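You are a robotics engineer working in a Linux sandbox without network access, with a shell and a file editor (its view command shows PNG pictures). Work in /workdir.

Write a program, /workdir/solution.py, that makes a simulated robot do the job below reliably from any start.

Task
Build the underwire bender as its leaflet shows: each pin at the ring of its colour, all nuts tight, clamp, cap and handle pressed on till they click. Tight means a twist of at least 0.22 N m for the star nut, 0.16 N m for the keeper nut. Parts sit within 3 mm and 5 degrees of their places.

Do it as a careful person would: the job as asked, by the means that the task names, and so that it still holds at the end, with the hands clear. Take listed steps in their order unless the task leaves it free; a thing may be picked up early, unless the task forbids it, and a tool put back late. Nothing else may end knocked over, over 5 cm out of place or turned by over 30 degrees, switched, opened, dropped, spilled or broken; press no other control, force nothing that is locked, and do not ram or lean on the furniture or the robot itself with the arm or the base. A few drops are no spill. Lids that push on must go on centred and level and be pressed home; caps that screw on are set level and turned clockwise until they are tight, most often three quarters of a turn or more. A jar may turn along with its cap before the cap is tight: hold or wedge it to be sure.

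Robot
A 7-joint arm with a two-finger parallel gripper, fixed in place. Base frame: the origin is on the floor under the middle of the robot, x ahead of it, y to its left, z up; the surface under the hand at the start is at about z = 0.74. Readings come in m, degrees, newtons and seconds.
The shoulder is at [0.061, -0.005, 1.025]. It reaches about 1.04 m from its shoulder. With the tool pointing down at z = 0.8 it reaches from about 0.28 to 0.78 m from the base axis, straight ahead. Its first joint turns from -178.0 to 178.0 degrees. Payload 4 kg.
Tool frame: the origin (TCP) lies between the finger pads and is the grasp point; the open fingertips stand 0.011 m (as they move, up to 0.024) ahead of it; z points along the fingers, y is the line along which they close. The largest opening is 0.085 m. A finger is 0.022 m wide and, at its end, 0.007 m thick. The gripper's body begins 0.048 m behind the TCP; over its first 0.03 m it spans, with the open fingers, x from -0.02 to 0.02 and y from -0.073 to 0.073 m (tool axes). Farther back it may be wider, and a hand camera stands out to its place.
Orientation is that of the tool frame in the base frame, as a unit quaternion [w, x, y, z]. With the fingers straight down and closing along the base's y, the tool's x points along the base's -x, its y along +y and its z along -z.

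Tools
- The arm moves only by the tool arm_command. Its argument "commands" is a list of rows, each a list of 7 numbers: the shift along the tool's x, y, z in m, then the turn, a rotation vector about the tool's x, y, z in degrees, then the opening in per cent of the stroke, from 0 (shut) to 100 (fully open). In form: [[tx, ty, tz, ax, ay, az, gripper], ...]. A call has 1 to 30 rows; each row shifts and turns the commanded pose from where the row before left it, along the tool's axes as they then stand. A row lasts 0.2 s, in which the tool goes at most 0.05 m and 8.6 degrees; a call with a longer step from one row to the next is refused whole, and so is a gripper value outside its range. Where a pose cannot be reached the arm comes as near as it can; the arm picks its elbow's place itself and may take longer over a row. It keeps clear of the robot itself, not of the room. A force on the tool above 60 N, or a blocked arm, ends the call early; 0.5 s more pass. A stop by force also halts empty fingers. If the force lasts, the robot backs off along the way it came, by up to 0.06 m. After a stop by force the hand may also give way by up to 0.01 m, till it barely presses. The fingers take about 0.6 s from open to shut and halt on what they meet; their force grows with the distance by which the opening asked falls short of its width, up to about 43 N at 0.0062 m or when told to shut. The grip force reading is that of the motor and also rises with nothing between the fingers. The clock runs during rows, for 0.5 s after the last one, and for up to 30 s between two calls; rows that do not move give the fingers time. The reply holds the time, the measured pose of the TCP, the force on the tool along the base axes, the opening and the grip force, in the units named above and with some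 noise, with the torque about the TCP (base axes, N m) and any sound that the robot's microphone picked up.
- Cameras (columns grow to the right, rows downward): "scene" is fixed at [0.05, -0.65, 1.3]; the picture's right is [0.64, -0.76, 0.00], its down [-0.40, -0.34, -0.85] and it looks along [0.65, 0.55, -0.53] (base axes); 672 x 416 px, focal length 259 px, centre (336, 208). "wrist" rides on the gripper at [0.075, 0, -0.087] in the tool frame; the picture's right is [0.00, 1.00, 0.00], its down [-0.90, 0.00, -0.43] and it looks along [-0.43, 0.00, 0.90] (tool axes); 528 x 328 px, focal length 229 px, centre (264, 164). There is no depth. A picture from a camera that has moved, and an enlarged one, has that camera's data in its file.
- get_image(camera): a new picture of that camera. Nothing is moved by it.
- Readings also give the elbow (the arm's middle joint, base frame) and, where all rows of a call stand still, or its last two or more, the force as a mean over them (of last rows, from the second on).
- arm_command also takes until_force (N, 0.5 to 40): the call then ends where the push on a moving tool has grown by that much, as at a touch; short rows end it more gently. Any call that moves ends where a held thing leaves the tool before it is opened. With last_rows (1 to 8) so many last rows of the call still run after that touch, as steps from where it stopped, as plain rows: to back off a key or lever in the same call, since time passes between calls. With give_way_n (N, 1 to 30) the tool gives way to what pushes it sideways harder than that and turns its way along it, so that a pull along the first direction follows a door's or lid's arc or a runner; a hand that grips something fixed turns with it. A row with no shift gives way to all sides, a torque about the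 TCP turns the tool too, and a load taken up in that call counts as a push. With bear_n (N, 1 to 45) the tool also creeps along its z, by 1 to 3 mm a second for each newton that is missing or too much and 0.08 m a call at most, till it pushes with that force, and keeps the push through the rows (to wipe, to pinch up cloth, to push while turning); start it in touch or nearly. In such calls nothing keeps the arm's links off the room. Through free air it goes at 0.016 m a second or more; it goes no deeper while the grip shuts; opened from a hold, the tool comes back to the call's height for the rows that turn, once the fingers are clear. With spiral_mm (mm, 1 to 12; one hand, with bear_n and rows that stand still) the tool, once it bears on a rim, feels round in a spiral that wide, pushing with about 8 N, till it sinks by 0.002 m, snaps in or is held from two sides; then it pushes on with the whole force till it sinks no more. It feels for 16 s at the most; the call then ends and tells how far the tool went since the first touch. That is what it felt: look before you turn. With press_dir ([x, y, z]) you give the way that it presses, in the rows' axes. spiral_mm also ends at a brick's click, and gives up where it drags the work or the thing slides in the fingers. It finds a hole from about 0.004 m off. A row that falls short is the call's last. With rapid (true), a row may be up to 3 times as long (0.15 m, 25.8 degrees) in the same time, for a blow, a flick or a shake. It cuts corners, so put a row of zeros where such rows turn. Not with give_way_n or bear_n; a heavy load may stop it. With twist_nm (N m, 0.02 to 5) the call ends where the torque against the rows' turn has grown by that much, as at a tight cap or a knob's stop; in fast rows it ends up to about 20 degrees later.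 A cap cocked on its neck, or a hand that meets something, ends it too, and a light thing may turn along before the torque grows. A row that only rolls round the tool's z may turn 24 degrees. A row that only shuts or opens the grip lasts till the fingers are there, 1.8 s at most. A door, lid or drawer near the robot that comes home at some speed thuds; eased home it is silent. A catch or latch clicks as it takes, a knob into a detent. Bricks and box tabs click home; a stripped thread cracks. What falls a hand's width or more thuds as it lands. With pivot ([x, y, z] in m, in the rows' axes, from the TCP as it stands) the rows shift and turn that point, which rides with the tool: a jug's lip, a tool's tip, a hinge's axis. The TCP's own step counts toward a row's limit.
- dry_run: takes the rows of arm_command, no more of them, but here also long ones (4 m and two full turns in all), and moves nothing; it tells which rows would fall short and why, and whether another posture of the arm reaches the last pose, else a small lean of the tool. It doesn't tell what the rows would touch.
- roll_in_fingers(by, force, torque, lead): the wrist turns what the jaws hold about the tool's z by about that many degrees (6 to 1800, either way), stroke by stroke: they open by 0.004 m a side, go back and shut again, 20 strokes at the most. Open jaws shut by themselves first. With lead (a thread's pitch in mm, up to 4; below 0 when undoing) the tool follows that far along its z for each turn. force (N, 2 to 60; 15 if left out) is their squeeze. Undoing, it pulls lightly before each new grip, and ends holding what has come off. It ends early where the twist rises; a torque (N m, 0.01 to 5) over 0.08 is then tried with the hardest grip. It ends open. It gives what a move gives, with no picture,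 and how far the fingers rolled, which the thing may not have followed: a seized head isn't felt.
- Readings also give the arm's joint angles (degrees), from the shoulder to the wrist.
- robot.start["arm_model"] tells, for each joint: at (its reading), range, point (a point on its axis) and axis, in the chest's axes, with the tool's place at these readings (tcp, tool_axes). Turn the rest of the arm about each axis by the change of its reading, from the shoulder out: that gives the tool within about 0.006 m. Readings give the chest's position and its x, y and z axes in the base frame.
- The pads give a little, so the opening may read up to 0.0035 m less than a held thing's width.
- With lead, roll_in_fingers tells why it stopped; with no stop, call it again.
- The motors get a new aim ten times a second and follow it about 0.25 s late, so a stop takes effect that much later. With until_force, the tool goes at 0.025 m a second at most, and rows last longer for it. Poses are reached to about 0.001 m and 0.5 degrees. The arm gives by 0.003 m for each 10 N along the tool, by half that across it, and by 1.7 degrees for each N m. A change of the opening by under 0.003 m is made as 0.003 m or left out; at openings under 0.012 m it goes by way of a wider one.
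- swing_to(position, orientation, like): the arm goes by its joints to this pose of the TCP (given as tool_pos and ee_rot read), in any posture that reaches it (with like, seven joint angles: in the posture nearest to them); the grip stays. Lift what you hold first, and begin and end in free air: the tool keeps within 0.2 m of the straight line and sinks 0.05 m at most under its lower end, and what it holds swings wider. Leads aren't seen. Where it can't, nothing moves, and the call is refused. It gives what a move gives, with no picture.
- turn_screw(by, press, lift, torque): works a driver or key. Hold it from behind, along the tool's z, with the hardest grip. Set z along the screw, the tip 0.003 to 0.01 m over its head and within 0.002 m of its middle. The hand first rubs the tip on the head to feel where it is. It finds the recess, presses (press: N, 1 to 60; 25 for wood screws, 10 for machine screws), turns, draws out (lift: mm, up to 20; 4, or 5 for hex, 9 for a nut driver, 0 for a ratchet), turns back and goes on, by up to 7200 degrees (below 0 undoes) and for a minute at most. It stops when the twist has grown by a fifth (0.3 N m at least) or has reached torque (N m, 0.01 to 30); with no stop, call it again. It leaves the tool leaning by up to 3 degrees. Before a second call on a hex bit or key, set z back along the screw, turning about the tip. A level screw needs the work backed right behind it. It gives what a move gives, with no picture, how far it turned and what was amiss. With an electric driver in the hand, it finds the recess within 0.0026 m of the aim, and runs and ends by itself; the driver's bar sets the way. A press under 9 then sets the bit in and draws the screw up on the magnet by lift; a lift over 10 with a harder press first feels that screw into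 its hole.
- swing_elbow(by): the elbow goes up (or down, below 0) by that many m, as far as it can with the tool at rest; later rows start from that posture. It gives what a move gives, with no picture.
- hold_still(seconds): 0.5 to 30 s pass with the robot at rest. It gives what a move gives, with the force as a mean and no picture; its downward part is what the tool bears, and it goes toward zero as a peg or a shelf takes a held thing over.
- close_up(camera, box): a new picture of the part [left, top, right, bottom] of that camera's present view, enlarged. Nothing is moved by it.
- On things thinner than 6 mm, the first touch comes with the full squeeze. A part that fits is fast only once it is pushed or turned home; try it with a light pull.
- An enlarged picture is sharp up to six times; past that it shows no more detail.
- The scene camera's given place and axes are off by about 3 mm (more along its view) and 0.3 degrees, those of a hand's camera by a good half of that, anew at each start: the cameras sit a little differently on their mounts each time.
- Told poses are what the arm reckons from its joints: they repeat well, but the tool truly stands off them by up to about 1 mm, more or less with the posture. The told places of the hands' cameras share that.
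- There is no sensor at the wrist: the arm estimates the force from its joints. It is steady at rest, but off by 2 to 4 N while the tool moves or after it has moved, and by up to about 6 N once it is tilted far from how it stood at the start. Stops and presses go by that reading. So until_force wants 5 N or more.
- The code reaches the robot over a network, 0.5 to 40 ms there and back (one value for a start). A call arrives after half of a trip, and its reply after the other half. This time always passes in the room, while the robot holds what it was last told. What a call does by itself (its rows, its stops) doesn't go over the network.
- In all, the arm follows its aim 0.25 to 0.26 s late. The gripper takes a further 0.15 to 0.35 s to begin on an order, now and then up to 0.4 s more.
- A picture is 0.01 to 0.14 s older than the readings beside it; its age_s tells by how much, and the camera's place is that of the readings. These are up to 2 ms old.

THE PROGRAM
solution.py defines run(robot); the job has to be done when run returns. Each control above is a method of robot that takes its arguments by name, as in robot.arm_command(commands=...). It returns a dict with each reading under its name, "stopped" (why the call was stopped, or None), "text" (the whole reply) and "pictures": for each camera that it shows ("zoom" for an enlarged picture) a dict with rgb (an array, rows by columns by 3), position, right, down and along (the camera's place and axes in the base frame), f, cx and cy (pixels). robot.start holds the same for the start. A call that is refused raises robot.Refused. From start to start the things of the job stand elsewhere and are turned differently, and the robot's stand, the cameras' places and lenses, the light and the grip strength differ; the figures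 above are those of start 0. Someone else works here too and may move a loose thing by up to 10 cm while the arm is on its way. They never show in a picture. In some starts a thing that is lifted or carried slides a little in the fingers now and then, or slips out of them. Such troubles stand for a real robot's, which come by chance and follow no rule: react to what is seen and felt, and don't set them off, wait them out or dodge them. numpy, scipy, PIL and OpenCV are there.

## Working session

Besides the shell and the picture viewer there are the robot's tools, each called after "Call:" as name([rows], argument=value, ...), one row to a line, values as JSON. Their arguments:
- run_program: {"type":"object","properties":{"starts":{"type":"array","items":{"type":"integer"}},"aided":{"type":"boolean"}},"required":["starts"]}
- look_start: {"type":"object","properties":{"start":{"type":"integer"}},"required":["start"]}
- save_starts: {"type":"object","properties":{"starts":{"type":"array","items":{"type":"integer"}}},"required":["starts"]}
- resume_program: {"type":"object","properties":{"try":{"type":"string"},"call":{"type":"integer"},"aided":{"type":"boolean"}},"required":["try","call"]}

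Start 0 reads:
time: 0.0
tool_pos: [0.4348, 0.1945, 1.0958]
ee_rot: [0.001, 0.001, 1.0, 0.001]
force: [0.0, 0.0, 0.0]
moment: [0.0, 0.0, 0.0]
grip_width: 0.0852
grasp_force: 0.1
joint angles: [5.5, 17.5, -30.6, 79.0, 8.8, 85.7, 144.3]
elbow: [0.183, 0.0058, 1.427]
chest position: [0.0001, 0.0001, 1.0247]
chest axes: [[1.0, 0.0, 0.0], [0.0, 1.0, 0.0], [0.0, 0.0, 1.0]]
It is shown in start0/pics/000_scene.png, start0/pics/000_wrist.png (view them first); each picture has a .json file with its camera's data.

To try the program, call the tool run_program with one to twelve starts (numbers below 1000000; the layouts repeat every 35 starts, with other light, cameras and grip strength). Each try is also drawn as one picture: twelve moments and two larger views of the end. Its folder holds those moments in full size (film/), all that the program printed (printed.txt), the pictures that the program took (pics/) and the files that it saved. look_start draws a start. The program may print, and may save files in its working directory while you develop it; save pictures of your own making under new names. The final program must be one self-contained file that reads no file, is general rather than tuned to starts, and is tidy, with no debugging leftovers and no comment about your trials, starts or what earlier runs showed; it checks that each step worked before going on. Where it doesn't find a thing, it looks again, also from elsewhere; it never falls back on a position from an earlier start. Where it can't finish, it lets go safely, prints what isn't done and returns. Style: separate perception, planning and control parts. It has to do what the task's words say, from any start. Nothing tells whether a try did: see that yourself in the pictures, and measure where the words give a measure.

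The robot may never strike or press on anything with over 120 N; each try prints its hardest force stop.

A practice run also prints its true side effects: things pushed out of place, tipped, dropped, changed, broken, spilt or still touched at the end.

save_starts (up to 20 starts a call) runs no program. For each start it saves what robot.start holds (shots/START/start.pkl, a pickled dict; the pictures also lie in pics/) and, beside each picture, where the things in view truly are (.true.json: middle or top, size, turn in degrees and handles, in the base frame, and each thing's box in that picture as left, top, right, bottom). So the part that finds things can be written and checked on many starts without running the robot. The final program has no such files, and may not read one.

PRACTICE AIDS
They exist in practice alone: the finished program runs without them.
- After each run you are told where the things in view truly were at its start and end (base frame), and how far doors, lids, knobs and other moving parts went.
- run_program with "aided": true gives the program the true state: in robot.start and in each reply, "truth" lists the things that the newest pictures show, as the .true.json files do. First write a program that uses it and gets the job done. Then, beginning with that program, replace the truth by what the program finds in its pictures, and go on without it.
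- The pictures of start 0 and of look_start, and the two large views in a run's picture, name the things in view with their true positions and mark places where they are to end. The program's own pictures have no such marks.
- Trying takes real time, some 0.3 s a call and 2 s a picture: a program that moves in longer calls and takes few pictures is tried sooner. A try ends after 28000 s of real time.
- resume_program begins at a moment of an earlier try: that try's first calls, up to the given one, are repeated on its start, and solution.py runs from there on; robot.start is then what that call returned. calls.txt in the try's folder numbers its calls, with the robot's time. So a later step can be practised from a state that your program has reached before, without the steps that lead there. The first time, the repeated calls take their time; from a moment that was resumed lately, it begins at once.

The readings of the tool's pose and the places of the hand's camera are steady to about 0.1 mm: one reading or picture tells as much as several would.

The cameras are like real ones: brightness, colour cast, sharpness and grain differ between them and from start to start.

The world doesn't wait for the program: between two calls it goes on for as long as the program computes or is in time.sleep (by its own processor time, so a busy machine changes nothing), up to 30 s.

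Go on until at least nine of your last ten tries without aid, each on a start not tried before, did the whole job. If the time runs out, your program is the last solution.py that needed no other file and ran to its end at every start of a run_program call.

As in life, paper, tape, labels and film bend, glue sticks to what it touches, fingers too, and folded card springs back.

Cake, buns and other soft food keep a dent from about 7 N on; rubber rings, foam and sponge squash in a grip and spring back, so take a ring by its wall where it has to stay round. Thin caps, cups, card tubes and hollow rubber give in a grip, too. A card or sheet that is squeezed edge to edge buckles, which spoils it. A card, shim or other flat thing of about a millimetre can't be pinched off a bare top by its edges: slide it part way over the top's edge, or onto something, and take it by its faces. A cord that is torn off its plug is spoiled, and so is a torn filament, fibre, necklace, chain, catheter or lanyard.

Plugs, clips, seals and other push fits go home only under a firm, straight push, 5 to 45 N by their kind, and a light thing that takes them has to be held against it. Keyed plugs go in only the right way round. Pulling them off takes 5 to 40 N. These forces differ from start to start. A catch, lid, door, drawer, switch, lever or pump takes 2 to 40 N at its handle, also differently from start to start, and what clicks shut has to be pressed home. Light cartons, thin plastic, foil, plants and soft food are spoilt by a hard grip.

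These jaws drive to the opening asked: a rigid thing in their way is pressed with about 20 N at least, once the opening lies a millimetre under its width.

```bash
cd /workdir; ls -laR . | head -50; cat start0/pics/*.json; nproc; free -g; python3 -c "import numpy, scipy, cv2, PIL; print(numpy.__version__, scipy.__version__, cv2.__version__, PIL.__version__)"; python3 --version
```

```text
.:
total 16
drwxr-xr-x  4 agent agent 4096 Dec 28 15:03 .
drwxr-xr-x 22 root  root  4096 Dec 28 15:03 ..
drwxr-xr-x  2 agent agent 4096 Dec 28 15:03 pics
drwxr-xr-x  3 agent agent 4096 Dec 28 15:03 start0

./pics:
total 8
drwxr-xr-x 2 agent agent 4096 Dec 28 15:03 .
drwxr-xr-x 4 agent agent 4096 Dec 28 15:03 ..

./start0:
total 12
drwxr-xr-x 3 agent agent 4096 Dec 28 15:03 .
drwxr-xr-x 4 agent agent 4096 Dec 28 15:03 ..
drwxr-xr-x 2 agent agent 4096 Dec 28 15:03 pics

./start0/pics:
total 744
drwxr-xr-x 2 agent agent   4096 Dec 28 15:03 .
drwxr-xr-x 3 agent agent   4096 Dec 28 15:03 ..
-rw-r--r-- 1 agent agent    192 Jan  1  1970 000_scene.json
-rw-r--r-- 1 agent agent 491879 Jan  1  1970 000_scene.png
-rw-r--r-- 1 agent agent    195 Jan  1  1970 000_wrist.json
-rw-r--r-- 1 agent agent 247681 Jan  1  1970 000_wrist.png
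{"position": [0.05, -0.65, 1.3], "right": [0.6446, -0.7645, 0.0], "down": [-0.4023, -0.3392, -0.8504], "along": [0.6501, 0.5482, -0.5262], "f": 258.6, "cx": 336.0, "cy": 208.0, "age_s": 0.116}{"position": [0.3589, 0.1944, 1.1828], "right": [0.0009, 1.0, 0.0027], "down": [0.9019, -0.0019, 0.4319], "along": [0.4319, 0.0021, -0.9019], "f": 228.6, "cx": 264.0, "cy": 164.0, "age_s": 0.031}2
               total        used        free      shared  buff/cache   available
Mem:               3           0           3           0           0           3
Swap:              0           0           0
2.3.5 1.16.1 4.12.0 12.3.0
Python 3.13.15
```

View /workdir/start0/pics/000_scene.png

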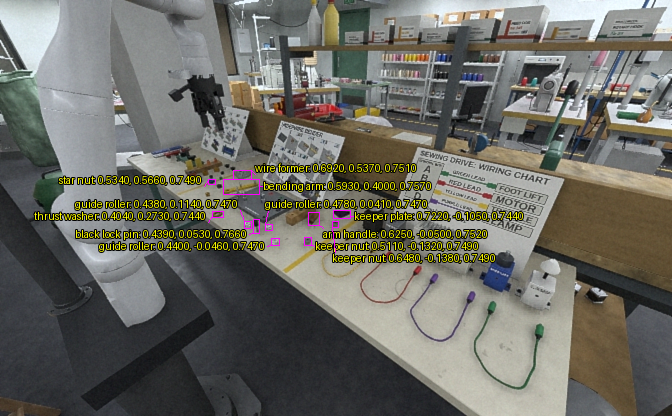

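View /workdir/start0/pics/000_wrist.png

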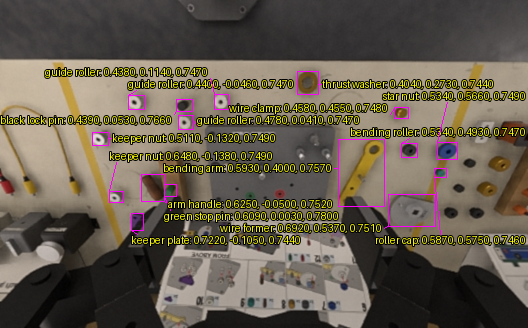

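Call:
save_starts(starts=[0,1,2,3,4,5,6,7,8,9,10,11,12,13,14,15,16,17,18,19])

```text
shots/0: start.pkl, pics/000_scene.true.json, pics/000_wrist.true.json
shots/1: start.pkl, pics/000_scene.true.json, pics/000_wrist.true.json
shots/2: start.pkl, pics/000_scene.true.json, pics/000_wrist.true.json
shots/3: start.pkl, pics/000_scene.true.json, pics/000_wrist.true.json
shots/4: start.pkl, pics/000_scene.true.json, pics/000_wrist.true.json
shots/5: start.pkl, pics/000_scene.true.json, pics/000_wrist.true.json
shots/6: start.pkl, pics/000_scene.true.json, pics/000_wrist.true.json
shots/7: start.pkl, pics/000_scene.true.json, pics/000_wrist.true.json
shots/8: start.pkl, pics/000_scene.true.json, pics/000_wrist.true.json
shots/9: start.pkl, pics/000_scene.true.json, pics/000_wrist.true.json
shots/10: start.pkl, pics/000_scene.true.json, pics/000_wrist.true.json
shots/11: start.pkl, pics/000_scene.true.json, pics/000_wrist.true.json
shots/12: start.pkl, pics/000_scene.true.json, pics/000_wrist.true.json
shots/13: start.pkl, pics/000_scene.true.json, pics/000_wrist.true.json
shots/14: start.pkl, pics/000_scene.true.json, pics/000_wrist.true.json
shots/15: start.pkl, pics/000_scene.true.json, pics/000_wrist.true.json
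shots/16: start.pkl, pics/000_scene.true.json, pics/000_wrist.true.json
shots/17: start.pkl, pics/000_scene.true.json, pics/000_wrist.true.json
shots/18: start.pkl, pics/000_scene.true.json, pics/000_wrist.true.json
shots/19: start.pkl, pics/000_scene.true.json, pics/000_wrist.true.json
```

Call:
look_start(start=1)

```text
time: 0.0
tool_pos: [0.4584, -0.0344, 1.0412]
ee_rot: [0.0, 0.0, 1.0, 0.0]
force: [0.0, 0.0, 0.0]
moment: [0.0, 0.0, 0.0]
grip_width: 0.0852
grasp_force: 0.0
joint angles: [123.9, -50.8, 75.0, 93.7, 49.3, 99.3, 133.6]
elbow: [0.248, -0.262, 1.2959]
chest position: [0.0, 0.0, 1.0248]
chest axes: [[1.0, 0.0, 0.0], [0.0, 1.0, 0.0], [0.0, 0.0, 1.0]]
pictures: runs/002_start1/pics/000_scene.png, runs/002_start1/pics/000_wrist.png
```

```bash
cd /workdir; ls -R shots/0; python3 -c "
import json
for c in ['scene','wrist']:
    d=json.load(open(f'shots/0/pics/000_{c}.true.json'))
    print(c, type(d))
    if isinstance(d,dict):
        for k,v in d.items():
            if isinstance(v,list):
                print(k)
                for x in v: print('  ',x)
            else: print(k,v)
    else:
        for x in d: print(x)
"
python3 -c "
import pickle
d=pickle.load(open('shots/0/start.pkl','rb'))
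for k,v in d.items():
    if k!='pictures': print(k,':',v)
for k,v in d['pictures'].items(): print(k,{a:(b if a!='rgb' else b.shape) for a,b in v.items()})
"
```

```text
shots/0:
pics
start.pkl

shots/0/pics:
000_scene.json
000_scene.png
000_scene.true.json
000_wrist.json
000_wrist.png
000_wrist.true.json
scene <class 'dict'>
time_s 0.0
things
   {'name': 'thrust washer', 'centre': [0.404, 0.273, 0.744], 'size': [0.038, 0.036, 0.008], 'yaw': 179.0, 'tilt': 0, 'foot_top_z': [0.74, 0.748], 'box': [212, 211, 223, 217]}
   {'name': 'bending arm', 'centre': [0.593, 0.4, 0.757], 'size': [0.164, 0.036, 0.034], 'yaw': -18.0, 'tilt': 0, 'foot_top_z': [0.74, 0.774], 'box': [223, 179, 259, 194]}
   {'name': 'black lock pin', 'centre': [0.439, 0.053, 0.766], 'size': [0.016, 0.016, 0.053], 'yaw': -93.0, 'tilt': 0, 'foot_top_z': [0.74, 0.793], 'box': [253, 219, 259, 233]}
   {'name': 'green stop pin', 'centre': [0.609, 0.003, 0.78], 'size': [0.016, 0.016, 0.035], 'yaw': -90.0, 'tilt': 0, 'foot_top_z': [0.763, 0.798]}
   {'name': 'wire former', 'centre': [0.692, 0.537, 0.751], 'size': [0.076, 0.1, 0.022], 'yaw': -14.0, 'tilt': 0, 'foot_top_z': [0.74, 0.762], 'box': [233, 170, 251, 179]}
   {'name': 'bending roller', 'centre': [0.534, 0.493, 0.747], 'size': [0.024, 0.023, 0.014], 'yaw': -14.0, 'tilt': 0, 'foot_top_z': [0.74, 0.754]}
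   {'name': 'guide roller', 'centre': [0.44, -0.046, 0.747], 'size': [0.024, 0.023, 0.014], 'yaw': -10.0, 'tilt': 0, 'foot_top_z': [0.74, 0.754], 'box': [271, 238, 279, 245]}
   {'name': 'guide roller', 'centre': [0.478, 0.041, 0.747], 'size': [0.024, 0.023, 0.014], 'yaw': -73.0, 'tilt': 0, 'foot_top_z': [0.74, 0.754], 'box': [265, 224, 272, 230]}
   {'name': 'guide roller', 'centre': [0.438, 0.114, 0.747], 'size': [0.024, 0.023, 0.014], 'yaw': -163.0, 'tilt': 0, 'foot_top_z': [0.74, 0.754], 'box': [244, 221, 251, 228]}
   {'name': 'keeper plate', 'centre': [0.722, -0.105, 0.744], 'size': [0.07, 0.046, 0.008], 'yaw': -58.0, 'tilt': 0, 'foot_top_z': [0.74, 0.748], 'box': [333, 210, 350, 218]}
   {'name': 'star nut', 'centre': [0.534, 0.566, 0.749], 'size': [0.034, 0.032, 0.018], 'yaw': 176.0, 'tilt': 0, 'foot_top_z': [0.74, 0.758], 'box': [208, 179, 215, 184]}
   {'name': 'wire clamp', 'centre': [0.458, 0.455, 0.748], 'size': [0.018, 0.018, 0.016], 'yaw': 13.0, 'tilt': 0, 'foot_top_z': [0.74, 0.756]}
   {'name': 'roller cap', 'centre': [0.587, 0.575, 0.746], 'size': [0.016, 0.016, 0.013], 'yaw': 52.0, 'tilt': 0, 'foot_top_z': [0.74, 0.753]}
   {'name': 'arm handle', 'centre': [0.625, -0.05, 0.752], 'size': [0.026, 0.026, 0.062], 'yaw': 128.0, 'tilt': 88, 'foot_top_z': [0.736, 0.768], 'box': [308, 212, 319, 225]}
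   {'name': 'keeper nut', 'centre': [0.511, -0.132, 0.749], 'size': [0.024, 0.023, 0.018], 'yaw': 98.0, 'tilt': 0, 'foot_top_z': [0.74, 0.758], 'box': [304, 237, 311, 245]}
   {'name': 'keeper nut', 'centre': [0.648, -0.138, 0.749], 'size': [0.024, 0.023, 0.018], 'yaw': -113.0, 'tilt': 0, 'foot_top_z': [0.74, 0.758], 'box': [332, 221, 338, 227]}
wrist <class 'dict'>
time_s 0.0
things
   {'name': 'thrust washer', 'centre': [0.404, 0.273, 0.744], 'size': [0.038, 0.036, 0.008], 'yaw': 179.0, 'tilt': 0, 'foot_top_z': [0.74, 0.748], 'box': [297, 71, 318, 94]}
   {'name': 'bending arm', 'centre': [0.593, 0.4, 0.757], 'size': [0.164, 0.036, 0.034], 'yaw': -18.0, 'tilt': 0, 'foot_top_z': [0.74, 0.774], 'box': [338, 139, 384, 206]}
   {'name': 'black lock pin', 'centre': [0.439, 0.053, 0.766], 'size': [0.016, 0.016, 0.053], 'yaw': -93.0, 'tilt': 0, 'foot_top_z': [0.74, 0.793], 'box': [176, 99, 192, 111]}
   {'name': 'green stop pin', 'centre': [0.609, 0.003, 0.78], 'size': [0.016, 0.016, 0.035], 'yaw': -90.0, 'tilt': 0, 'foot_top_z': [0.763, 0.798], 'box': [164, 184, 176, 196]}
   {'name': 'wire former', 'centre': [0.692, 0.537, 0.751], 'size': [0.076, 0.1, 0.022], 'yaw': -14.0, 'tilt': 0, 'foot_top_z': [0.74, 0.762], 'box': [388, 194, 435, 226]}
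   {'name': 'bending roller', 'centre': [0.534, 0.493, 0.747], 'size': [0.024, 0.023, 0.014], 'yaw': -14.0, 'tilt': 0, 'foot_top_z': [0.74, 0.754], 'box': [401, 143, 417, 157]}
   {'name': 'guide roller', 'centre': [0.44, -0.046, 0.747], 'size': [0.024, 0.023, 0.014], 'yaw': -10.0, 'tilt': 0, 'foot_top_z': [0.74, 0.754], 'box': [128, 95, 144, 109]}
   {'name': 'guide roller', 'centre': [0.478, 0.041, 0.747], 'size': [0.024, 0.023, 0.014], 'yaw': -73.0, 'tilt': 0, 'foot_top_z': [0.74, 0.754], 'box': [178, 115, 193, 129]}
   {'name': 'guide roller', 'centre': [0.438, 0.114, 0.747], 'size': [0.024, 0.023, 0.014], 'yaw': -163.0, 'tilt': 0, 'foot_top_z': [0.74, 0.754], 'box': [214, 94, 228, 109]}
   {'name': 'keeper plate', 'centre': [0.722, -0.105, 0.744], 'size': [0.07, 0.046, 0.008], 'yaw': -58.0, 'tilt': 0, 'foot_top_z': [0.74, 0.748], 'box': [131, 213, 143, 230]}
   {'name': 'star nut', 'centre': [0.534, 0.566, 0.749], 'size': [0.034, 0.032, 0.018], 'yaw': 176.0, 'tilt': 0, 'foot_top_z': [0.74, 0.758], 'box': [437, 142, 457, 159]}
   {'name': 'wire clamp', 'centre': [0.458, 0.455, 0.748], 'size': [0.018, 0.018, 0.016], 'yaw': 13.0, 'tilt': 0, 'foot_top_z': [0.74, 0.756], 'box': [394, 107, 408, 118]}
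   {'name': 'roller cap', 'centre': [0.587, 0.575, 0.746], 'size': [0.016, 0.016, 0.013], 'yaw': 52.0, 'tilt': 0, 'foot_top_z': [0.74, 0.753], 'box': [434, 168, 446, 177]}
   {'name': 'arm handle', 'centre': [0.625, -0.05, 0.752], 'size': [0.026, 0.026, 0.062], 'yaw': 128.0, 'tilt': 88, 'foot_top_z': [0.736, 0.768], 'box': [141, 174, 164, 201]}
   {'name': 'keeper nut', 'centre': [0.511, -0.132, 0.749], 'size': [0.024, 0.023, 0.018], 'yaw': 98.0, 'tilt': 0, 'foot_top_z': [0.74, 0.758], 'box': [92, 132, 108, 145]}
   {'name': 'keeper nut', 'centre': [0.648, -0.138, 0.749], 'size': [0.024, 0.023, 0.018], 'yaw': -113.0, 'tilt': 0, 'foot_top_z': [0.74, 0.758], 'box': [109, 191, 123, 202]}
stopped : None
text : time: 0.0
tool_pos: [0.4348, 0.1945, 1.0958]
ee_rot: [0.001, 0.001, 1.0, 0.001]
force: [0.0, 0.0, 0.0]
moment: [0.0, 0.0, 0.0]
grip_width: 0.0852
grasp_force: 0.1
joint angles: [5.5, 17.5, -30.6, 79.0, 8.8, 85.7, 144.3]
elbow: [0.183, 0.0058, 1.427]
chest position: [0.0001, 0.0001, 1.0247]
chest axes: [[1.0, 0.0, 0.0], [0.0, 1.0, 0.0], [0.0, 0.0, 1.0]]
time : 0.0
tool_pos : [0.4348, 0.1945, 1.0958]
ee_rot : [0.001, 0.001, 1.0, 0.001]
force : [0.0, 0.0, 0.0]
moment : [0.0, 0.0, 0.0]
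grip_width : 0.0852
grasp_force : 0.1
joint angles : [5.5, 17.5, -30.6, 79.0, 8.8, 85.7, 144.3]
elbow : [0.183, 0.0058, 1.427]
chest position : [0.0001, 0.0001, 1.0247]
chest axes : [[1.0, 0.0, 0.0], [0.0, 1.0, 0.0], [0.0, 0.0, 1.0]]
arm_model : {'at': [5.53, 17.49, -30.65, 79.04, 8.78, 85.69, 144.31], 'range': [[-175.0, 175.0], [-126.0, 126.0], [-175.0, 175.0], [2.0, 145.0], [-175.0, 175.0], [-117.0, 117.0], [-175.0, 175.0]], 'point': [[0.06, 0.0, -0.1284], [0.0605, -0.0054, 0.0], [0.1241, -0.0056, 0.2007], [0.1834, 0.0056, 0.4023], [0.3487, 0.1319, 0.3882], [0.4344, 0.1937, 0.3805], [0.4346, 0.1942, 0.213]], 'axis': [[0.0, 0.0, 1.0], [-0.0963, 0.9954, 0.0], [-0.2991, -0.0289, -0.9538], [-0.5668, 0.8095, 0.1532], [-0.8105, -0.5812, 0.0725], [-0.5827, 0.8127, 0.001], [-0.0016, -0.0024, 1.0]], 'slides': [False, False, False, False, False, False, False], 'tcp': [0.4348, 0.1945, 0.071], 'tool_axes': [[-1.0, 0.0009, -0.0016], [0.0009, 1.0, 0.0024], [0.0016, 0.0024, -1.0]]}
scene {'position': array([ 0.05, -0.65,  1.3 ]), 'right': array([ 0.6446, -0.7645,  0.    ]), 'down': array([-0.4023, -0.3392, -0.8504]), 'along': array([ 0.6501,  0.5482, -0.5262]), 'f': 258.6, 'cx': 336.0, 'cy': 208.0, 'age_s': 0.116, 'rgb': (416, 672, 3)}
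wrist {'position': array([0.3589, 0.1944, 1.1828]), 'right': array([9.0e-04, 1.0e+00, 2.7e-03]), 'down': array([ 0.9019, -0.0019,  0.4319]), 'along': array([ 0.4319,  0.0021, -0.9019]), 'f': 228.6, 'cx': 264.0, 'cy': 164.0, 'age_s': 0.031, 'rgb': (328, 528, 3)}
```

View /workdir/runs/002_start1/pics/000_wrist.png

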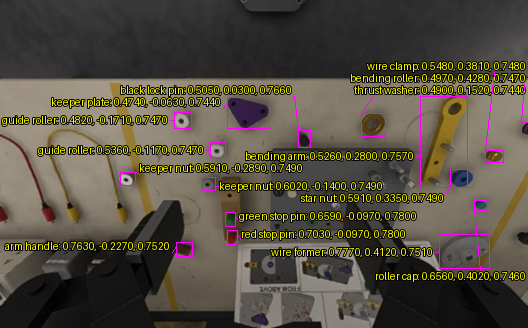

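View /workdir/runs/002_start1/pics/000_scene.png

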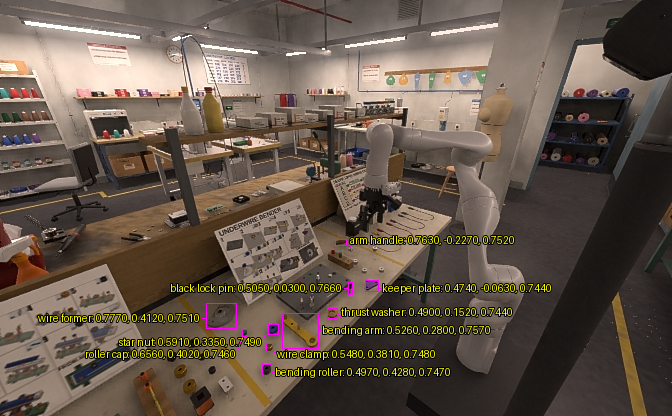

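```bash
cd /workdir; mkdir -p v; python3 -c "
from PIL import Image
import pickle
ims=[]
W=Image.new('RGB',(528*3,328*4))
for i in range(12):
    d=pickle.load(open(f'shots/{i}/start.pkl','rb'))
    W.paste(Image.fromarray(d['pictures']['wrist']['rgb']),((i%3)*528,(i//3)*328))
W.save('v/w.png')
W=Image.new('RGB',(672*3,416*3))
for i in range(9):
    d=pickle.load(open(f'shots/{i}/start.pkl','rb'))
    W.paste(Image.fromarray(d['pictures']['scene']['rgb']),((i%3)*672,(i//3)*416))
W.save('v/s.png')
for i in range(20):
    d=pickle.load(open(f'shots/{i}/start.pkl','rb'))
    print(i,d['tool_pos'],d['ee_rot'],d['joint angles'],d['pictures']['scene']['position'],d['pictures']['scene']['f'],d['pictures']['wrist']['f'],d['pictures']['wrist']['position'],d['chest position'], d['arm_model']['point'][1])
"
```

```text
0 [0.4348, 0.1945, 1.0958] [0.001, 0.001, 1.0, 0.001] [5.5, 17.5, -30.6, 79.0, 8.8, 85.7, 144.3] [ 0.05 -0.65  1.3 ] 258.6 228.6 [0.3589 0.1944 1.1828] [0.0001, 0.0001, 1.0247] [0.0605, -0.0054, 0.0]
1 [0.4584, -0.0344, 1.0412] [0.0, 0.0, 1.0, 0.0] [123.9, -50.8, 75.0, 93.7, 49.3, 99.3, 133.6] [0.05  0.65  1.462] 251.3 228.6 [ 0.383  -0.0339  1.1285] [0.0, 0.0, 1.0248] [0.0645, 0.003, 0.0]
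2 [0.4677, 0.0934, 1.1025] [0.0, 0.0, 1.0, 0.0] [-24.1, 22.6, -56.4, 78.0, 18.7, 89.0, 149.5] [ 0.4 -0.5  1.3] 337.1 228.6 [0.3934 0.0931 1.1897] [-0.0001, -0.0002, 1.0249] [0.0578, -0.0049, 0.0]
3 [0.4756, -0.2626, 1.0188] [-0.001, 0.0, 1.0, 0.0] [-11.9, 28.1, 33.5, 78.2, -15.3, 78.2, -134.6] [0.22 0.65 1.3 ] 270.9 228.6 [ 0.4009 -0.2629  1.1058] [0.0, -0.0, 1.0247] [0.0589, -0.0053, 0.0]
4 [0.4595, -0.0056, 1.1013] [-0.001, 0.002, 1.0, 0.0] [-47.0, 25.9, -72.6, 81.3, 24.6, 90.5, 156.2] [ 0.05 -0.65  1.3 ] 300.4 228.6 [ 0.3848 -0.006   1.1888] [-0.0001, -0.0002, 1.0248] [0.0561, -0.0037, 0.0]
5 [0.2927, 0.3538, 1.0686] [0.0, 0.0, 1.0, 0.001] [56.1, 15.6, -0.4, 84.0, 0.1, 80.4, 123.5] [0.4  0.65 1.46] 296.8 228.6 [0.2166 0.3529 1.1549] [0.0001, 0.0, 1.0248] [0.0645, -0.003, 0.0]
6 [0.4596, -0.0153, 1.0409] [0.001, -0.003, 1.0, 0.0] [126.8, -51.1, 74.6, 93.8, 49.7, 99.5, 130.7] [0.4  0.5  1.46] 252.6 228.6 [ 0.3839 -0.0153  1.128 ] [-0.0001, 0.0, 1.0248] [0.0643, 0.0032, 0.0]
7 [0.4491, 0.1001, 1.1131] [0.001, 0.001, 1.0, 0.001] [-29.2, 23.1, -66.4, 79.1, 21.1, 91.1, 144.9] [0.22 0.65 1.3 ] 294.7 228.6 [0.3731 0.0995 1.2002] [0.0001, 0.0002, 1.0249] [0.0574, -0.0047, 0.0]
8 [0.4506, -0.2584, 1.0291] [0.0, 0.001, 1.0, 0.0] [-17.0, 23.5, 25.3, 81.6, -10.1, 77.1, -137.4] [0.22 0.65 1.46] 263.4 228.6 [ 0.3759 -0.2579  1.1162] [-0.0001, 0.0, 1.0246] [0.0584, -0.0051, 0.0]
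9 [0.4924, 0.0173, 1.0424] [0.0, 0.0, 1.0, 0.0] [-37.5, 30.4, -64.8, 84.6, 27.5, 82.4, 152.1] [ 0.05 -0.65  1.3 ] 273.3 228.6 [0.4171 0.0178 1.1294] [-0.0, 0.0001, 1.0248] [0.0567, -0.0043, 0.0]
10 [0.3727, 0.2694, 1.1048] [0.0, 0.0, 1.0, 0.001] [40.7, 13.6, 0.3, 80.0, -0.2, 86.4, 139.6] [ 0.22 -0.65  1.3 ] 249.7 228.6 [0.2979 0.2698 1.1922] [0.0, -0.0001, 1.0248] [0.0635, -0.0041, 0.0]
11 [0.4268, -0.2341, 1.0971] [0.001, 0.0, 1.0, -0.001] [-8.1, 18.0, 35.4, 78.1, -10.3, 87.0, -137.3] [ 0.05  -0.65   1.462] 254.7 228.6 [ 0.3524 -0.2336  1.1845] [-0.0001, 0.0001, 1.0248] [0.0592, -0.0053, 0.0]
12 [0.4784, 0.0116, 1.0882] [0.001, 0.001, 1.0, 0.0] [-41.7, 29.0, -71.6, 80.3, 27.4, 89.7, 152.4] [ 0.05 -0.65  1.46] 320.2 228.6 [0.4025 0.0111 1.175 ] [0.0, 0.0001, 1.0249] [0.0564, -0.004, 0.0]
13 [0.2999, 0.3489, 1.0105] [0.0, 0.0, 1.0, 0.0] [53.5, 17.7, -2.4, 92.0, 0.8, 70.2, 123.9] [ 0.05 -0.5   1.3 ] 259.5 228.6 [0.2253 0.3488 1.0974] [-0.0, 0.0001, 1.0247] [0.0643, -0.0032, 0.0]
14 [0.5354, -0.0941, 1.0226] [0.001, 0.0, 1.0, 0.0] [15.8, 28.9, 44.7, 79.6, -20.2, 79.6, -151.2] [0.22 0.5  1.46] 291.1 228.6 [ 0.4608 -0.0942  1.1096] [0.0001, -0.0, 1.0247] [0.0615, -0.0052, 0.0]
15 [0.452, 0.0857, 1.0351] [0.0, 0.0, 1.0, 0.0] [-31.3, 25.3, -64.1, 91.3, 23.2, 78.0, 144.5] [ 0.05 -0.5   1.46] 315.4 228.6 [0.3763 0.0861 1.1225] [0.0002, 0.0001, 1.0248] [0.0572, -0.0046, 0.0]
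16 [0.426, -0.173, 1.08] [0.0, 0.0, 1.0, 0.0] [5.1, 14.4, 40.3, 86.5, -9.3, 82.6, -144.5] [ 0.05 -0.5   1.46] 299.3 228.6 [ 0.3513 -0.1735  1.1673] [-0.0002, -0.0001, 1.0248] [0.0605, -0.0054, 0.0]
17 [0.4014, -0.2244, 1.1108] [0.0, 0.001, 1.0, -0.001] [-13.8, 13.2, 26.1, 80.4, -5.7, 87.6, -140.6] [0.4  0.65 1.46] 223.1 228.6 [ 0.326  -0.2236  1.1981] [-0.0001, -0.0001, 1.0248] [0.0587, -0.0052, 0.0]
18 [0.5286, -0.1265, 1.0044] [0.0, 0.0, 1.0, 0.0] [11.4, 29.6, 43.4, 81.8, -20.4, 76.6, -147.0] [0.22 0.5  1.3 ] 281.7 228.6 [ 0.4535 -0.1257  1.0915] [0.0, -0.0001, 1.0247] [0.0611, -0.0053, 0.0]
19 [0.3686, 0.323, 1.0702] [0.0, 0.0, 1.0, 0.0] [47.1, 18.7, 1.4, 79.3, -0.5, 82.0, 134.3] [ 0.22  -0.65   1.462] 338.5 228.6 [0.2938 0.3225 1.1573] [-0.0001, 0.0, 1.0247] [0.0639, -0.0037, 0.0]
```

View /workdir/v/w.png

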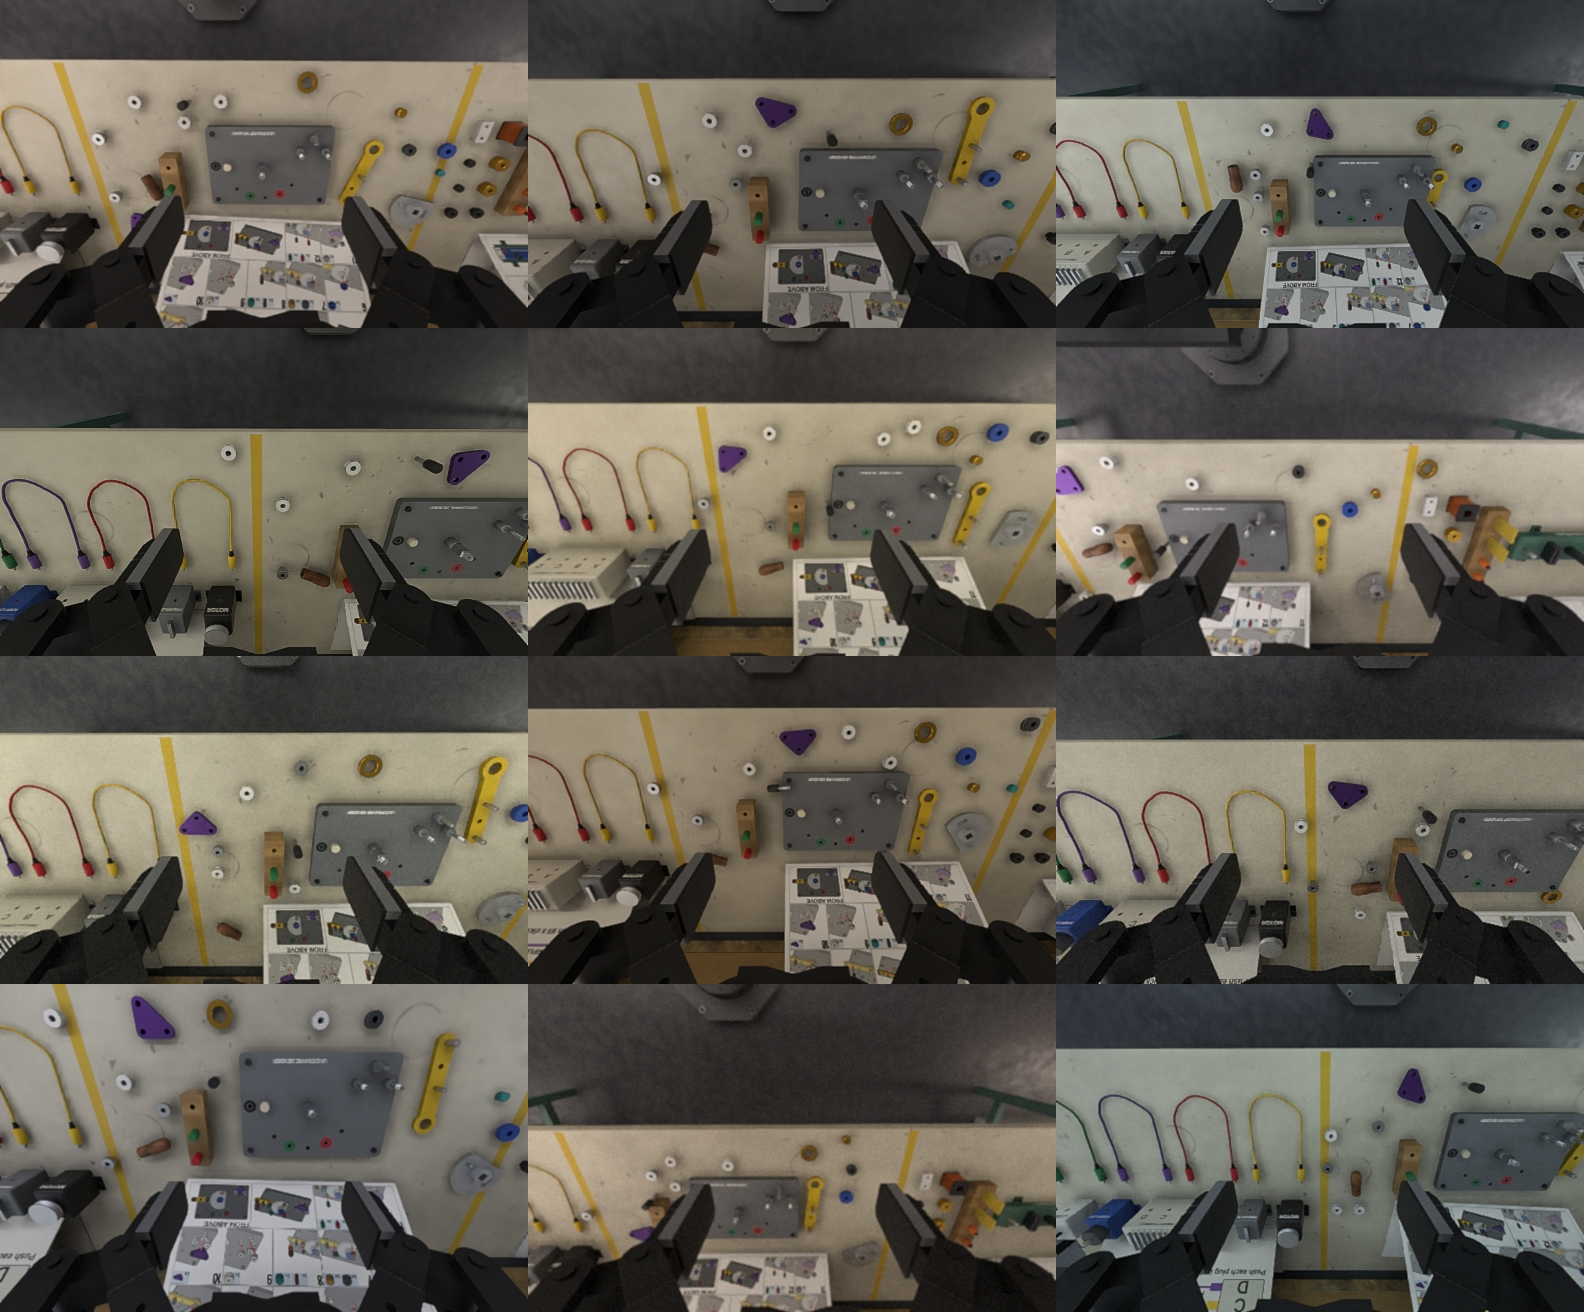

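View /workdir/v/s.png

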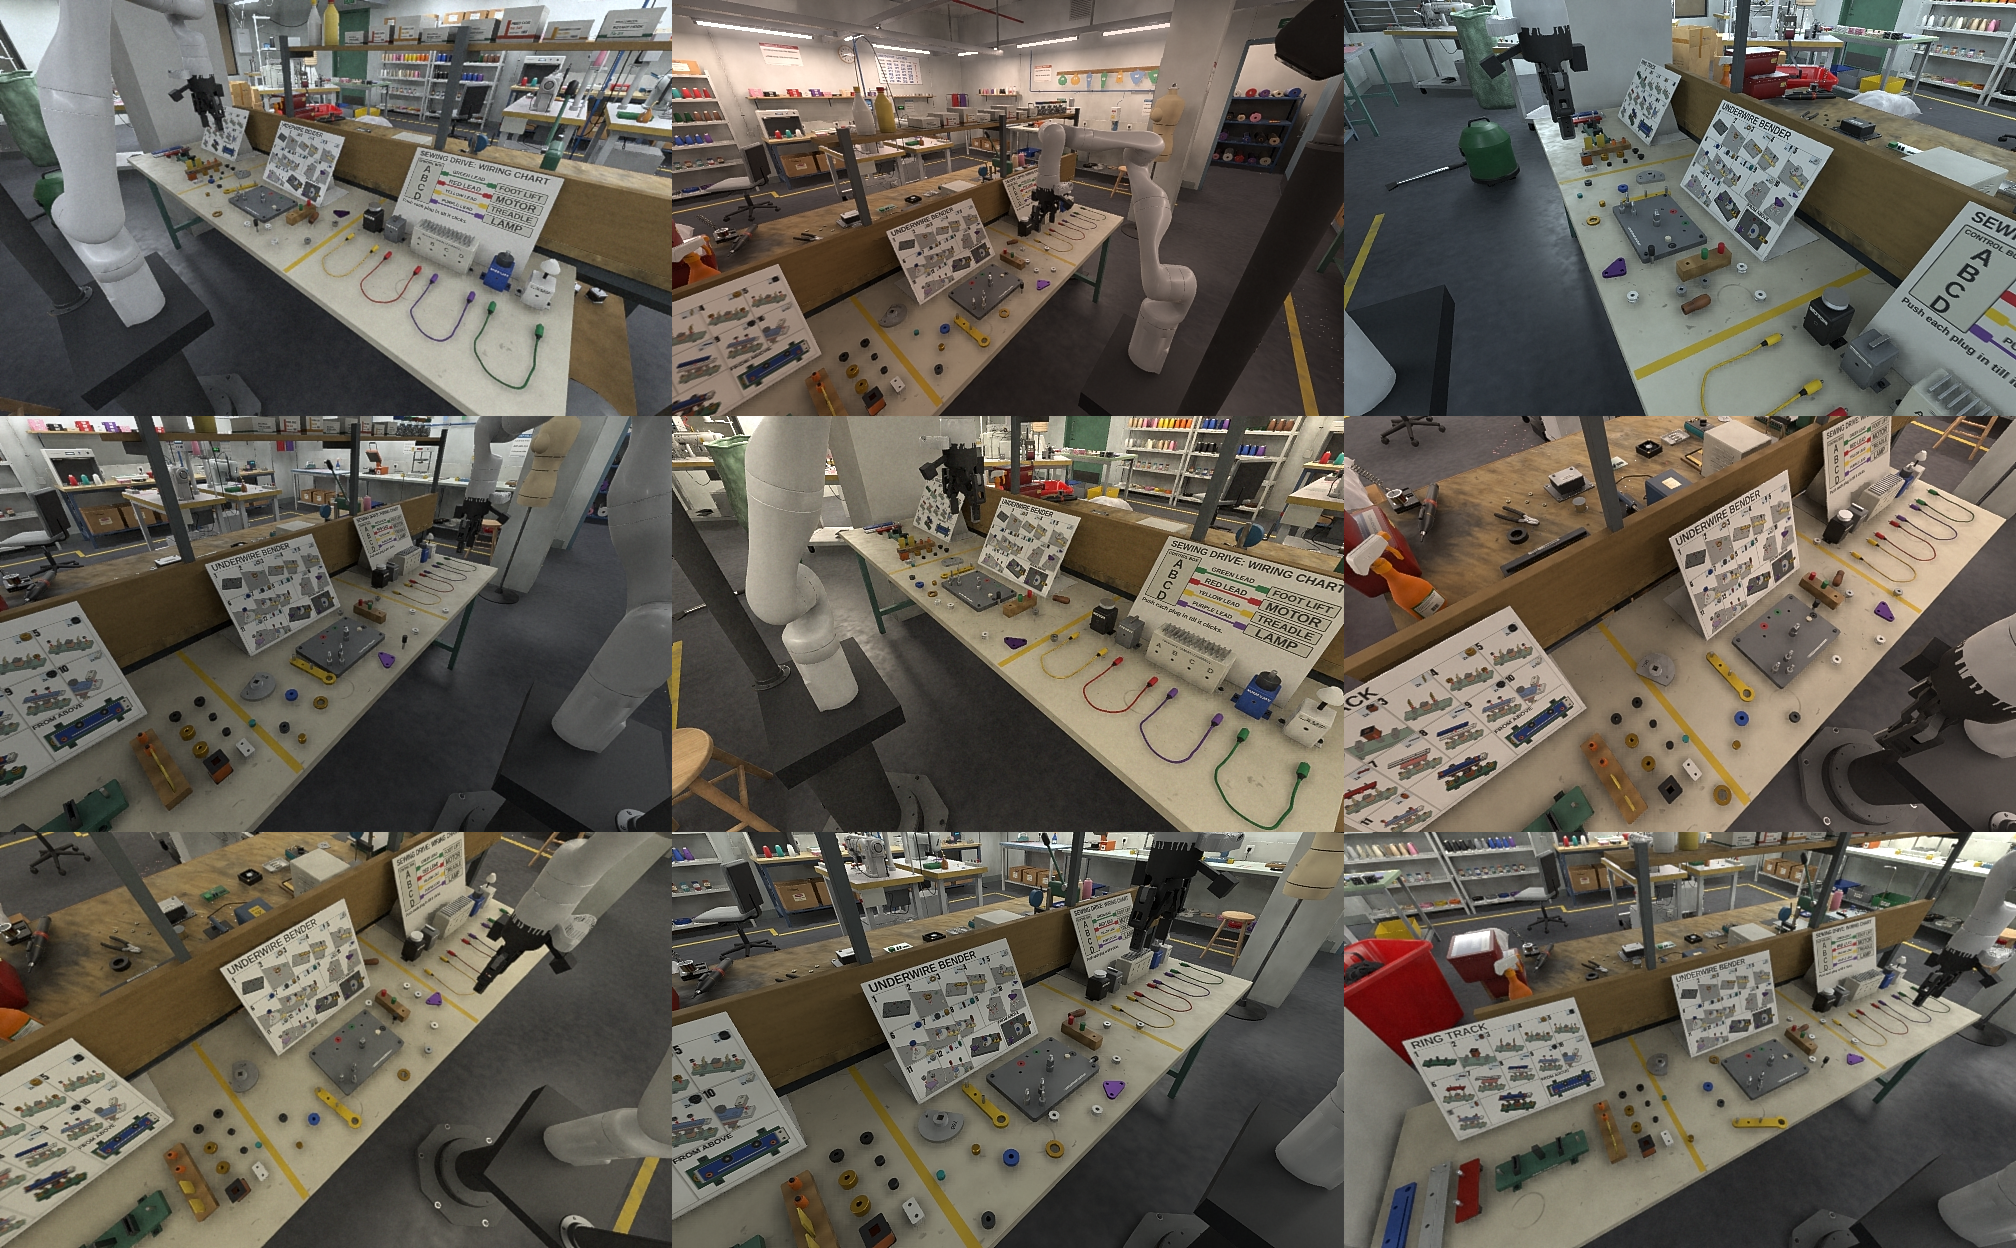

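```bash
cd /workdir; cat > solution.py <<'EOF'
import numpy as np, json
from PIL import Image
from scipy.spatial.transform import Rotation as Rot

def Rq(q): return Rot.from_quat([q[1],q[2],q[3],q[0]])
DOWN=Rot.from_matrix(np.diag([-1.,1,-1]))
class Arm:
    def __init__(s,robot):
        s.r=robot; s.p=np.array(robot.start['tool_pos']); s.R=Rq(robot.start['ee_rot']); s.g=100
    def go(s,p,R,**kw):
        p=np.array(p,float)
        rv=(s.R.inv()*R).as_rotvec()
        n=int(max(1,np.ceil(np.linalg.norm(p-s.p)/0.045),np.ceil(np.degrees(np.linalg.norm(rv))/8)))
        rows=[];Rc=s.R
        for i in range(n):
            rows.append(list(Rc.inv().apply((p-s.p)/n))+list(np.degrees(rv/n))+[s.g])
            Rc=Rc*Rot.from_rotvec(rv/n)
        r=s.r.arm_command(commands=rows,**kw)
        s.p=p;s.R=R
        print(r['text'], list(r['pictures']), list(r))
        return r
def run(robot):
    a=Arm(robot)
    print([x for x in dir(robot) if not x.startswith('_')])
    R=Rot.from_euler('y',-35,degrees=True)*DOWN
    a.go([0.62,0.19,0.97],R)
    r=robot.get_image(camera='wrist'); print(r['text'])
    for box in [[88,0,264,110],[264,0,440,110],[88,90,264,200],[264,90,440,200]]:
        r=robot.close_up(camera='wrist',box=box); print(r['text'], {k:(v.shape if k=='rgb' else v) for k,v in r['pictures']['zoom'].items()})
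    R=Rot.from_euler('z',180,degrees=True)*DOWN
    a.go([0.55,0.19,0.95],DOWN)
    r=robot.get_image(camera='wrist')
    r=robot.close_up(camera='wrist',box=[132,0,396,164])
EOF
```

```text
(no output)
```

Call:
run_program(starts=[0], aided=true)

```text
start 0: the program ran to its end; ended at 3 s after 9 calls; force stops 0; side effects: none; picture: runs/003_start0/film.png
truly, at the start (base frame, m): thrust washer middle [0.404, 0.273, 0.744], turned 179.0 degrees; bending arm middle [0.593, 0.4, 0.757], turned -18.0 degrees; black lock pin middle [0.439, 0.053, 0.766], turned -93.0 degrees; green stop pin middle [0.609, 0.003, 0.78], turned -90.0 degrees; wire former middle [0.692, 0.537, 0.751], turned -14.0 degrees; bending roller middle [0.534, 0.493, 0.747], turned -14.0 degrees; guide roller middle [0.44, -0.046, 0.747], turned -10.0 degrees; guide roller middle [0.478, 0.041, 0.747], turned -73.0 degrees; guide roller middle [0.438, 0.114, 0.747], turned -163.0 degrees; keeper plate middle [0.722, -0.105, 0.744], turned -58.0 degrees; star nut middle [0.534, 0.566, 0.749], turned 176.0 degrees; wire clamp middle [0.458, 0.455, 0.748], turned 13.0 degrees; roller cap middle [0.587, 0.575, 0.746], turned 52.0 degrees; arm handle middle [0.625, -0.05, 0.752], turned 128.0 degrees; keeper nut middle [0.511, -0.132, 0.749], turned 98.0 degrees; keeper nut middle [0.648, -0.138, 0.749], turned -113.0 degrees
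truly, at the end (base frame, m): thrust washer middle [0.404, 0.273, 0.744], turned 179.0 degrees; bending arm middle [0.593, 0.4, 0.757], turned -18.0 degrees; black lock pin middle [0.439, 0.053, 0.766], turned -93.0 degrees; green stop pin middle [0.609, 0.003, 0.78], turned -90.0 degrees; red stop pin middle [0.653, 0.003, 0.78], turned -90.0 degrees; wire former middle [0.692, 0.537, 0.751], turned -14.0 degrees; bending roller middle [0.534, 0.493, 0.747], turned -14.0 degrees; guide roller middle [0.44, -0.046, 0.747], turned -10.0 degrees; guide roller middle [0.478, 0.041, 0.747], turned -73.0 degrees; guide roller middle [0.438, 0.114, 0.747], turned -163.0 degrees; keeper plate middle [0.722, -0.105, 0.744], turned -58.0 degrees; star nut middle [0.534, 0.566, 0.749], turned 176.0 degrees; wire clamp middle [0.458, 0.455, 0.748], turned 13.0 degrees; arm handle middle [0.625, -0.05, 0.752], turned 128.0 degrees; keeper nut middle [0.511, -0.132, 0.749], turned 98.0 degrees; keeper nut middle [0.648, -0.138, 0.749], turned -113.0 degrees
ime: 1.6
tool_pos: [0.6204, 0.1904, 0.9696]
ee_rot: [0.297, 0.001, 0.955, 0.0]
force: [2.9, -0.9, 1.4]
moment: [0.04, 0.49, 0.03]
grip_width: 0.0852
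grasp_force: 0.0
joint angles: [15.8, 25.4, -14.5, 100.8, 45.6, 30.5, 117.4]
elbow: [0.2342, 0.0439, 1.4051]
joints allow a turn about the tool's z of: [360.0, -70.0]
chest position: [0.0001, 0.0001, 1.0247]
chest axes: [[1.0, 0.0, 0.0], [0.0, 1.0, 0.0], [0.0, 0.0, 1.0]] [] ['stopped', 'text', 'time', 'tool_pos', 'ee_rot', 'force', 'moment', 'grip_width', 'grasp_force', 'joint angles', 'elbow', "joints allow a turn about the tool's z of", 'chest position', 'chest axes', 'truth', 'pictures']
taken
2.98 times; it has an f, cx and cy of its own {'position': array([0.5081, 0.1906, 0.9986]), 'right': array([ 0.0018,  1.    , -0.    ]), 'down': array([ 0.4988, -0.0009,  0.8667]), 'along': array([ 0.8667, -0.0016, -0.4988]), 'f': 681.6, 'cx': 526.4, 'cy': 489.0, 'age_s': 0.023, 'rgb': (328, 528, 3)}
2.98 times; it has an f, cx and cy of its own {'position': array([0.5081, 0.1906, 0.9986]), 'right': array([ 0.0019,  1.    , -0.    ]), 'down': array([ 0.4986, -0.0009,  0.8668]), 'along': array([ 0.8668, -0.0016, -0.4986]), 'f': 681.6, 'cx': 1.6, 'cy': 489.0, 'age_s': 0.043, 'rgb': (328, 528, 3)}
2.98 times; it has an f, cx and cy of its own {'position': array([0.5081, 0.1905, 0.9986]), 'right': array([ 1.9e-03,  1.0e+00, -1.0e-04]), 'down': array([ 0.4983, -0.0009,  0.867 ]), 'along': array([ 0.867 , -0.0016, -0.4983]), 'f': 681.6, 'cx': 526.4, 'cy': 220.7, 'age_s': 0.03, 'rgb': (328, 528, 3)}
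2.98 times; it has an f, cx and cy of its own {'position': array([0.5081, 0.1905, 0.9986]), 'right': array([ 0.0019,  1.    , -0.    ]), 'down': array([ 0.4981, -0.0009,  0.8671]), 'along': array([ 0.8671, -0.0017, -0.4981]), 'f': 681.6, 'cx': 1.6, 'cy': 220.7, 'age_s': 0.05, 'rgb': (328, 528, 3)}
time: 3.2
tool_pos: [0.5501, 0.1901, 0.9498]
ee_rot: [0.0, 0.0, 1.0, 0.002]
force: [2.3, 1.5, 1.8]
moment: [-0.2, 0.39, 0.03]
grip_width: 0.0852
grasp_force: 0.0
joint angles: [2.7, 37.8, -32.9, 77.1, 20.4, 70.9, 143.3]
elbow: [0.315, 0.006, 1.3589]
joints allow a turn about the tool's z of: [360.0, -60.0]
chest position: [0.0002, 0.0001, 1.0247]
chest axes: [[1.0, 0.0, -0.0001], [0.0, 1.0, 0.0], [0.0001, 0.0, 1.0]] [] ['stopped', 'text', 'time', 'tool_pos', 'ee_rot', 'force', 'moment', 'grip_width', 'grasp_force', 'joint angles', 'elbow', "joints allow a turn about the tool's z of", 'chest position', 'chest axes', 'truth', 'pictures']
```

Call:
save_starts(starts=[20,21,22,23,24,25,26,27,28,29,30,31,32,33,34])

```text
shots/20: start.pkl, pics/000_scene.true.json, pics/000_wrist.true.json
shots/21: start.pkl, pics/000_scene.true.json, pics/000_wrist.true.json
shots/22: start.pkl, pics/000_scene.true.json, pics/000_wrist.true.json
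shots/23: start.pkl, pics/000_scene.true.json, pics/000_wrist.true.json
shots/24: start.pkl, pics/000_scene.true.json, pics/000_wrist.true.json
shots/25: start.pkl, pics/000_scene.true.json, pics/000_wrist.true.json
shots/26: start.pkl, pics/000_scene.true.json, pics/000_wrist.true.json
shots/27: start.pkl, pics/000_scene.true.json, pics/000_wrist.true.json
shots/28: start.pkl, pics/000_scene.true.json, pics/000_wrist.true.json
shots/29: start.pkl, pics/000_scene.true.json, pics/000_wrist.true.json
shots/30: start.pkl, pics/000_scene.true.json, pics/000_wrist.true.json
shots/31: start.pkl, pics/000_scene.true.json, pics/000_wrist.true.json
shots/32: start.pkl, pics/000_scene.true.json, pics/000_wrist.true.json
shots/33: start.pkl, pics/000_scene.true.json, pics/000_wrist.true.json
shots/34: start.pkl, pics/000_scene.true.json, pics/000_wrist.true.json
```

```bash
cd /workdir; ls -R runs/003_start0; cat runs/003_start0/calls.txt; head -c 600 runs/003_start0/printed.txt
```

```text
runs/003_start0:
calls.txt
film
film.png
pics
printed.txt
solution.py

runs/003_start0/film:
00_0s.png
01_0s.png
02_0s.png
03_0s.png
04_0s.png
05_0s.png
06_3s.png
07_3s.png
08_3s.png
09_3s.png
10_3s.png
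11_3s.png

runs/003_start0/pics:
000_scene.json
000_scene.png
000_wrist.json
000_wrist.png
002_wrist.json
002_wrist.png
003_zoom.json
003_zoom.png
004_zoom.json
004_zoom.png
005_zoom.json
005_zoom.png
006_zoom.json
006_zoom.png
008_wrist.json
008_wrist.png
009_zoom.json
009_zoom.png
1 1.6 s arm_command
2 1.6 s get_image
3 1.6 s close_up
4 1.7 s close_up
5 1.7 s close_up
6 1.7 s close_up
7 3.2 s arm_command
8 3.3 s get_image
9 3.3 s close_up
['Refused', 'start']
time: 1.6
tool_pos: [0.6204, 0.1904, 0.9696]
ee_rot: [0.297, 0.001, 0.955, 0.0]
force: [2.9, -0.9, 1.4]
moment: [0.04, 0.49, 0.03]
grip_width: 0.0852
grasp_force: 0.0
joint angles: [15.8, 25.4, -14.5, 100.8, 45.6, 30.5, 117.4]
elbow: [0.2342, 0.0439, 1.4051]
joints allow a turn about the tool's z of: [360.0, -70.0]
chest position: [0.0001, 0.0001, 1.0247]
chest axes: [[1.0, 0.0, 0.0], [0.0, 1.0, 0.0], [0.0, 0.0, 1.0]] [] ['stopped', 'text', 'time', 'tool_pos', 'ee_rot', 'force', 'moment', 'grip_width', 'grasp_force', 'joint angles', 'elbow', "joints allow a turn about the 
```

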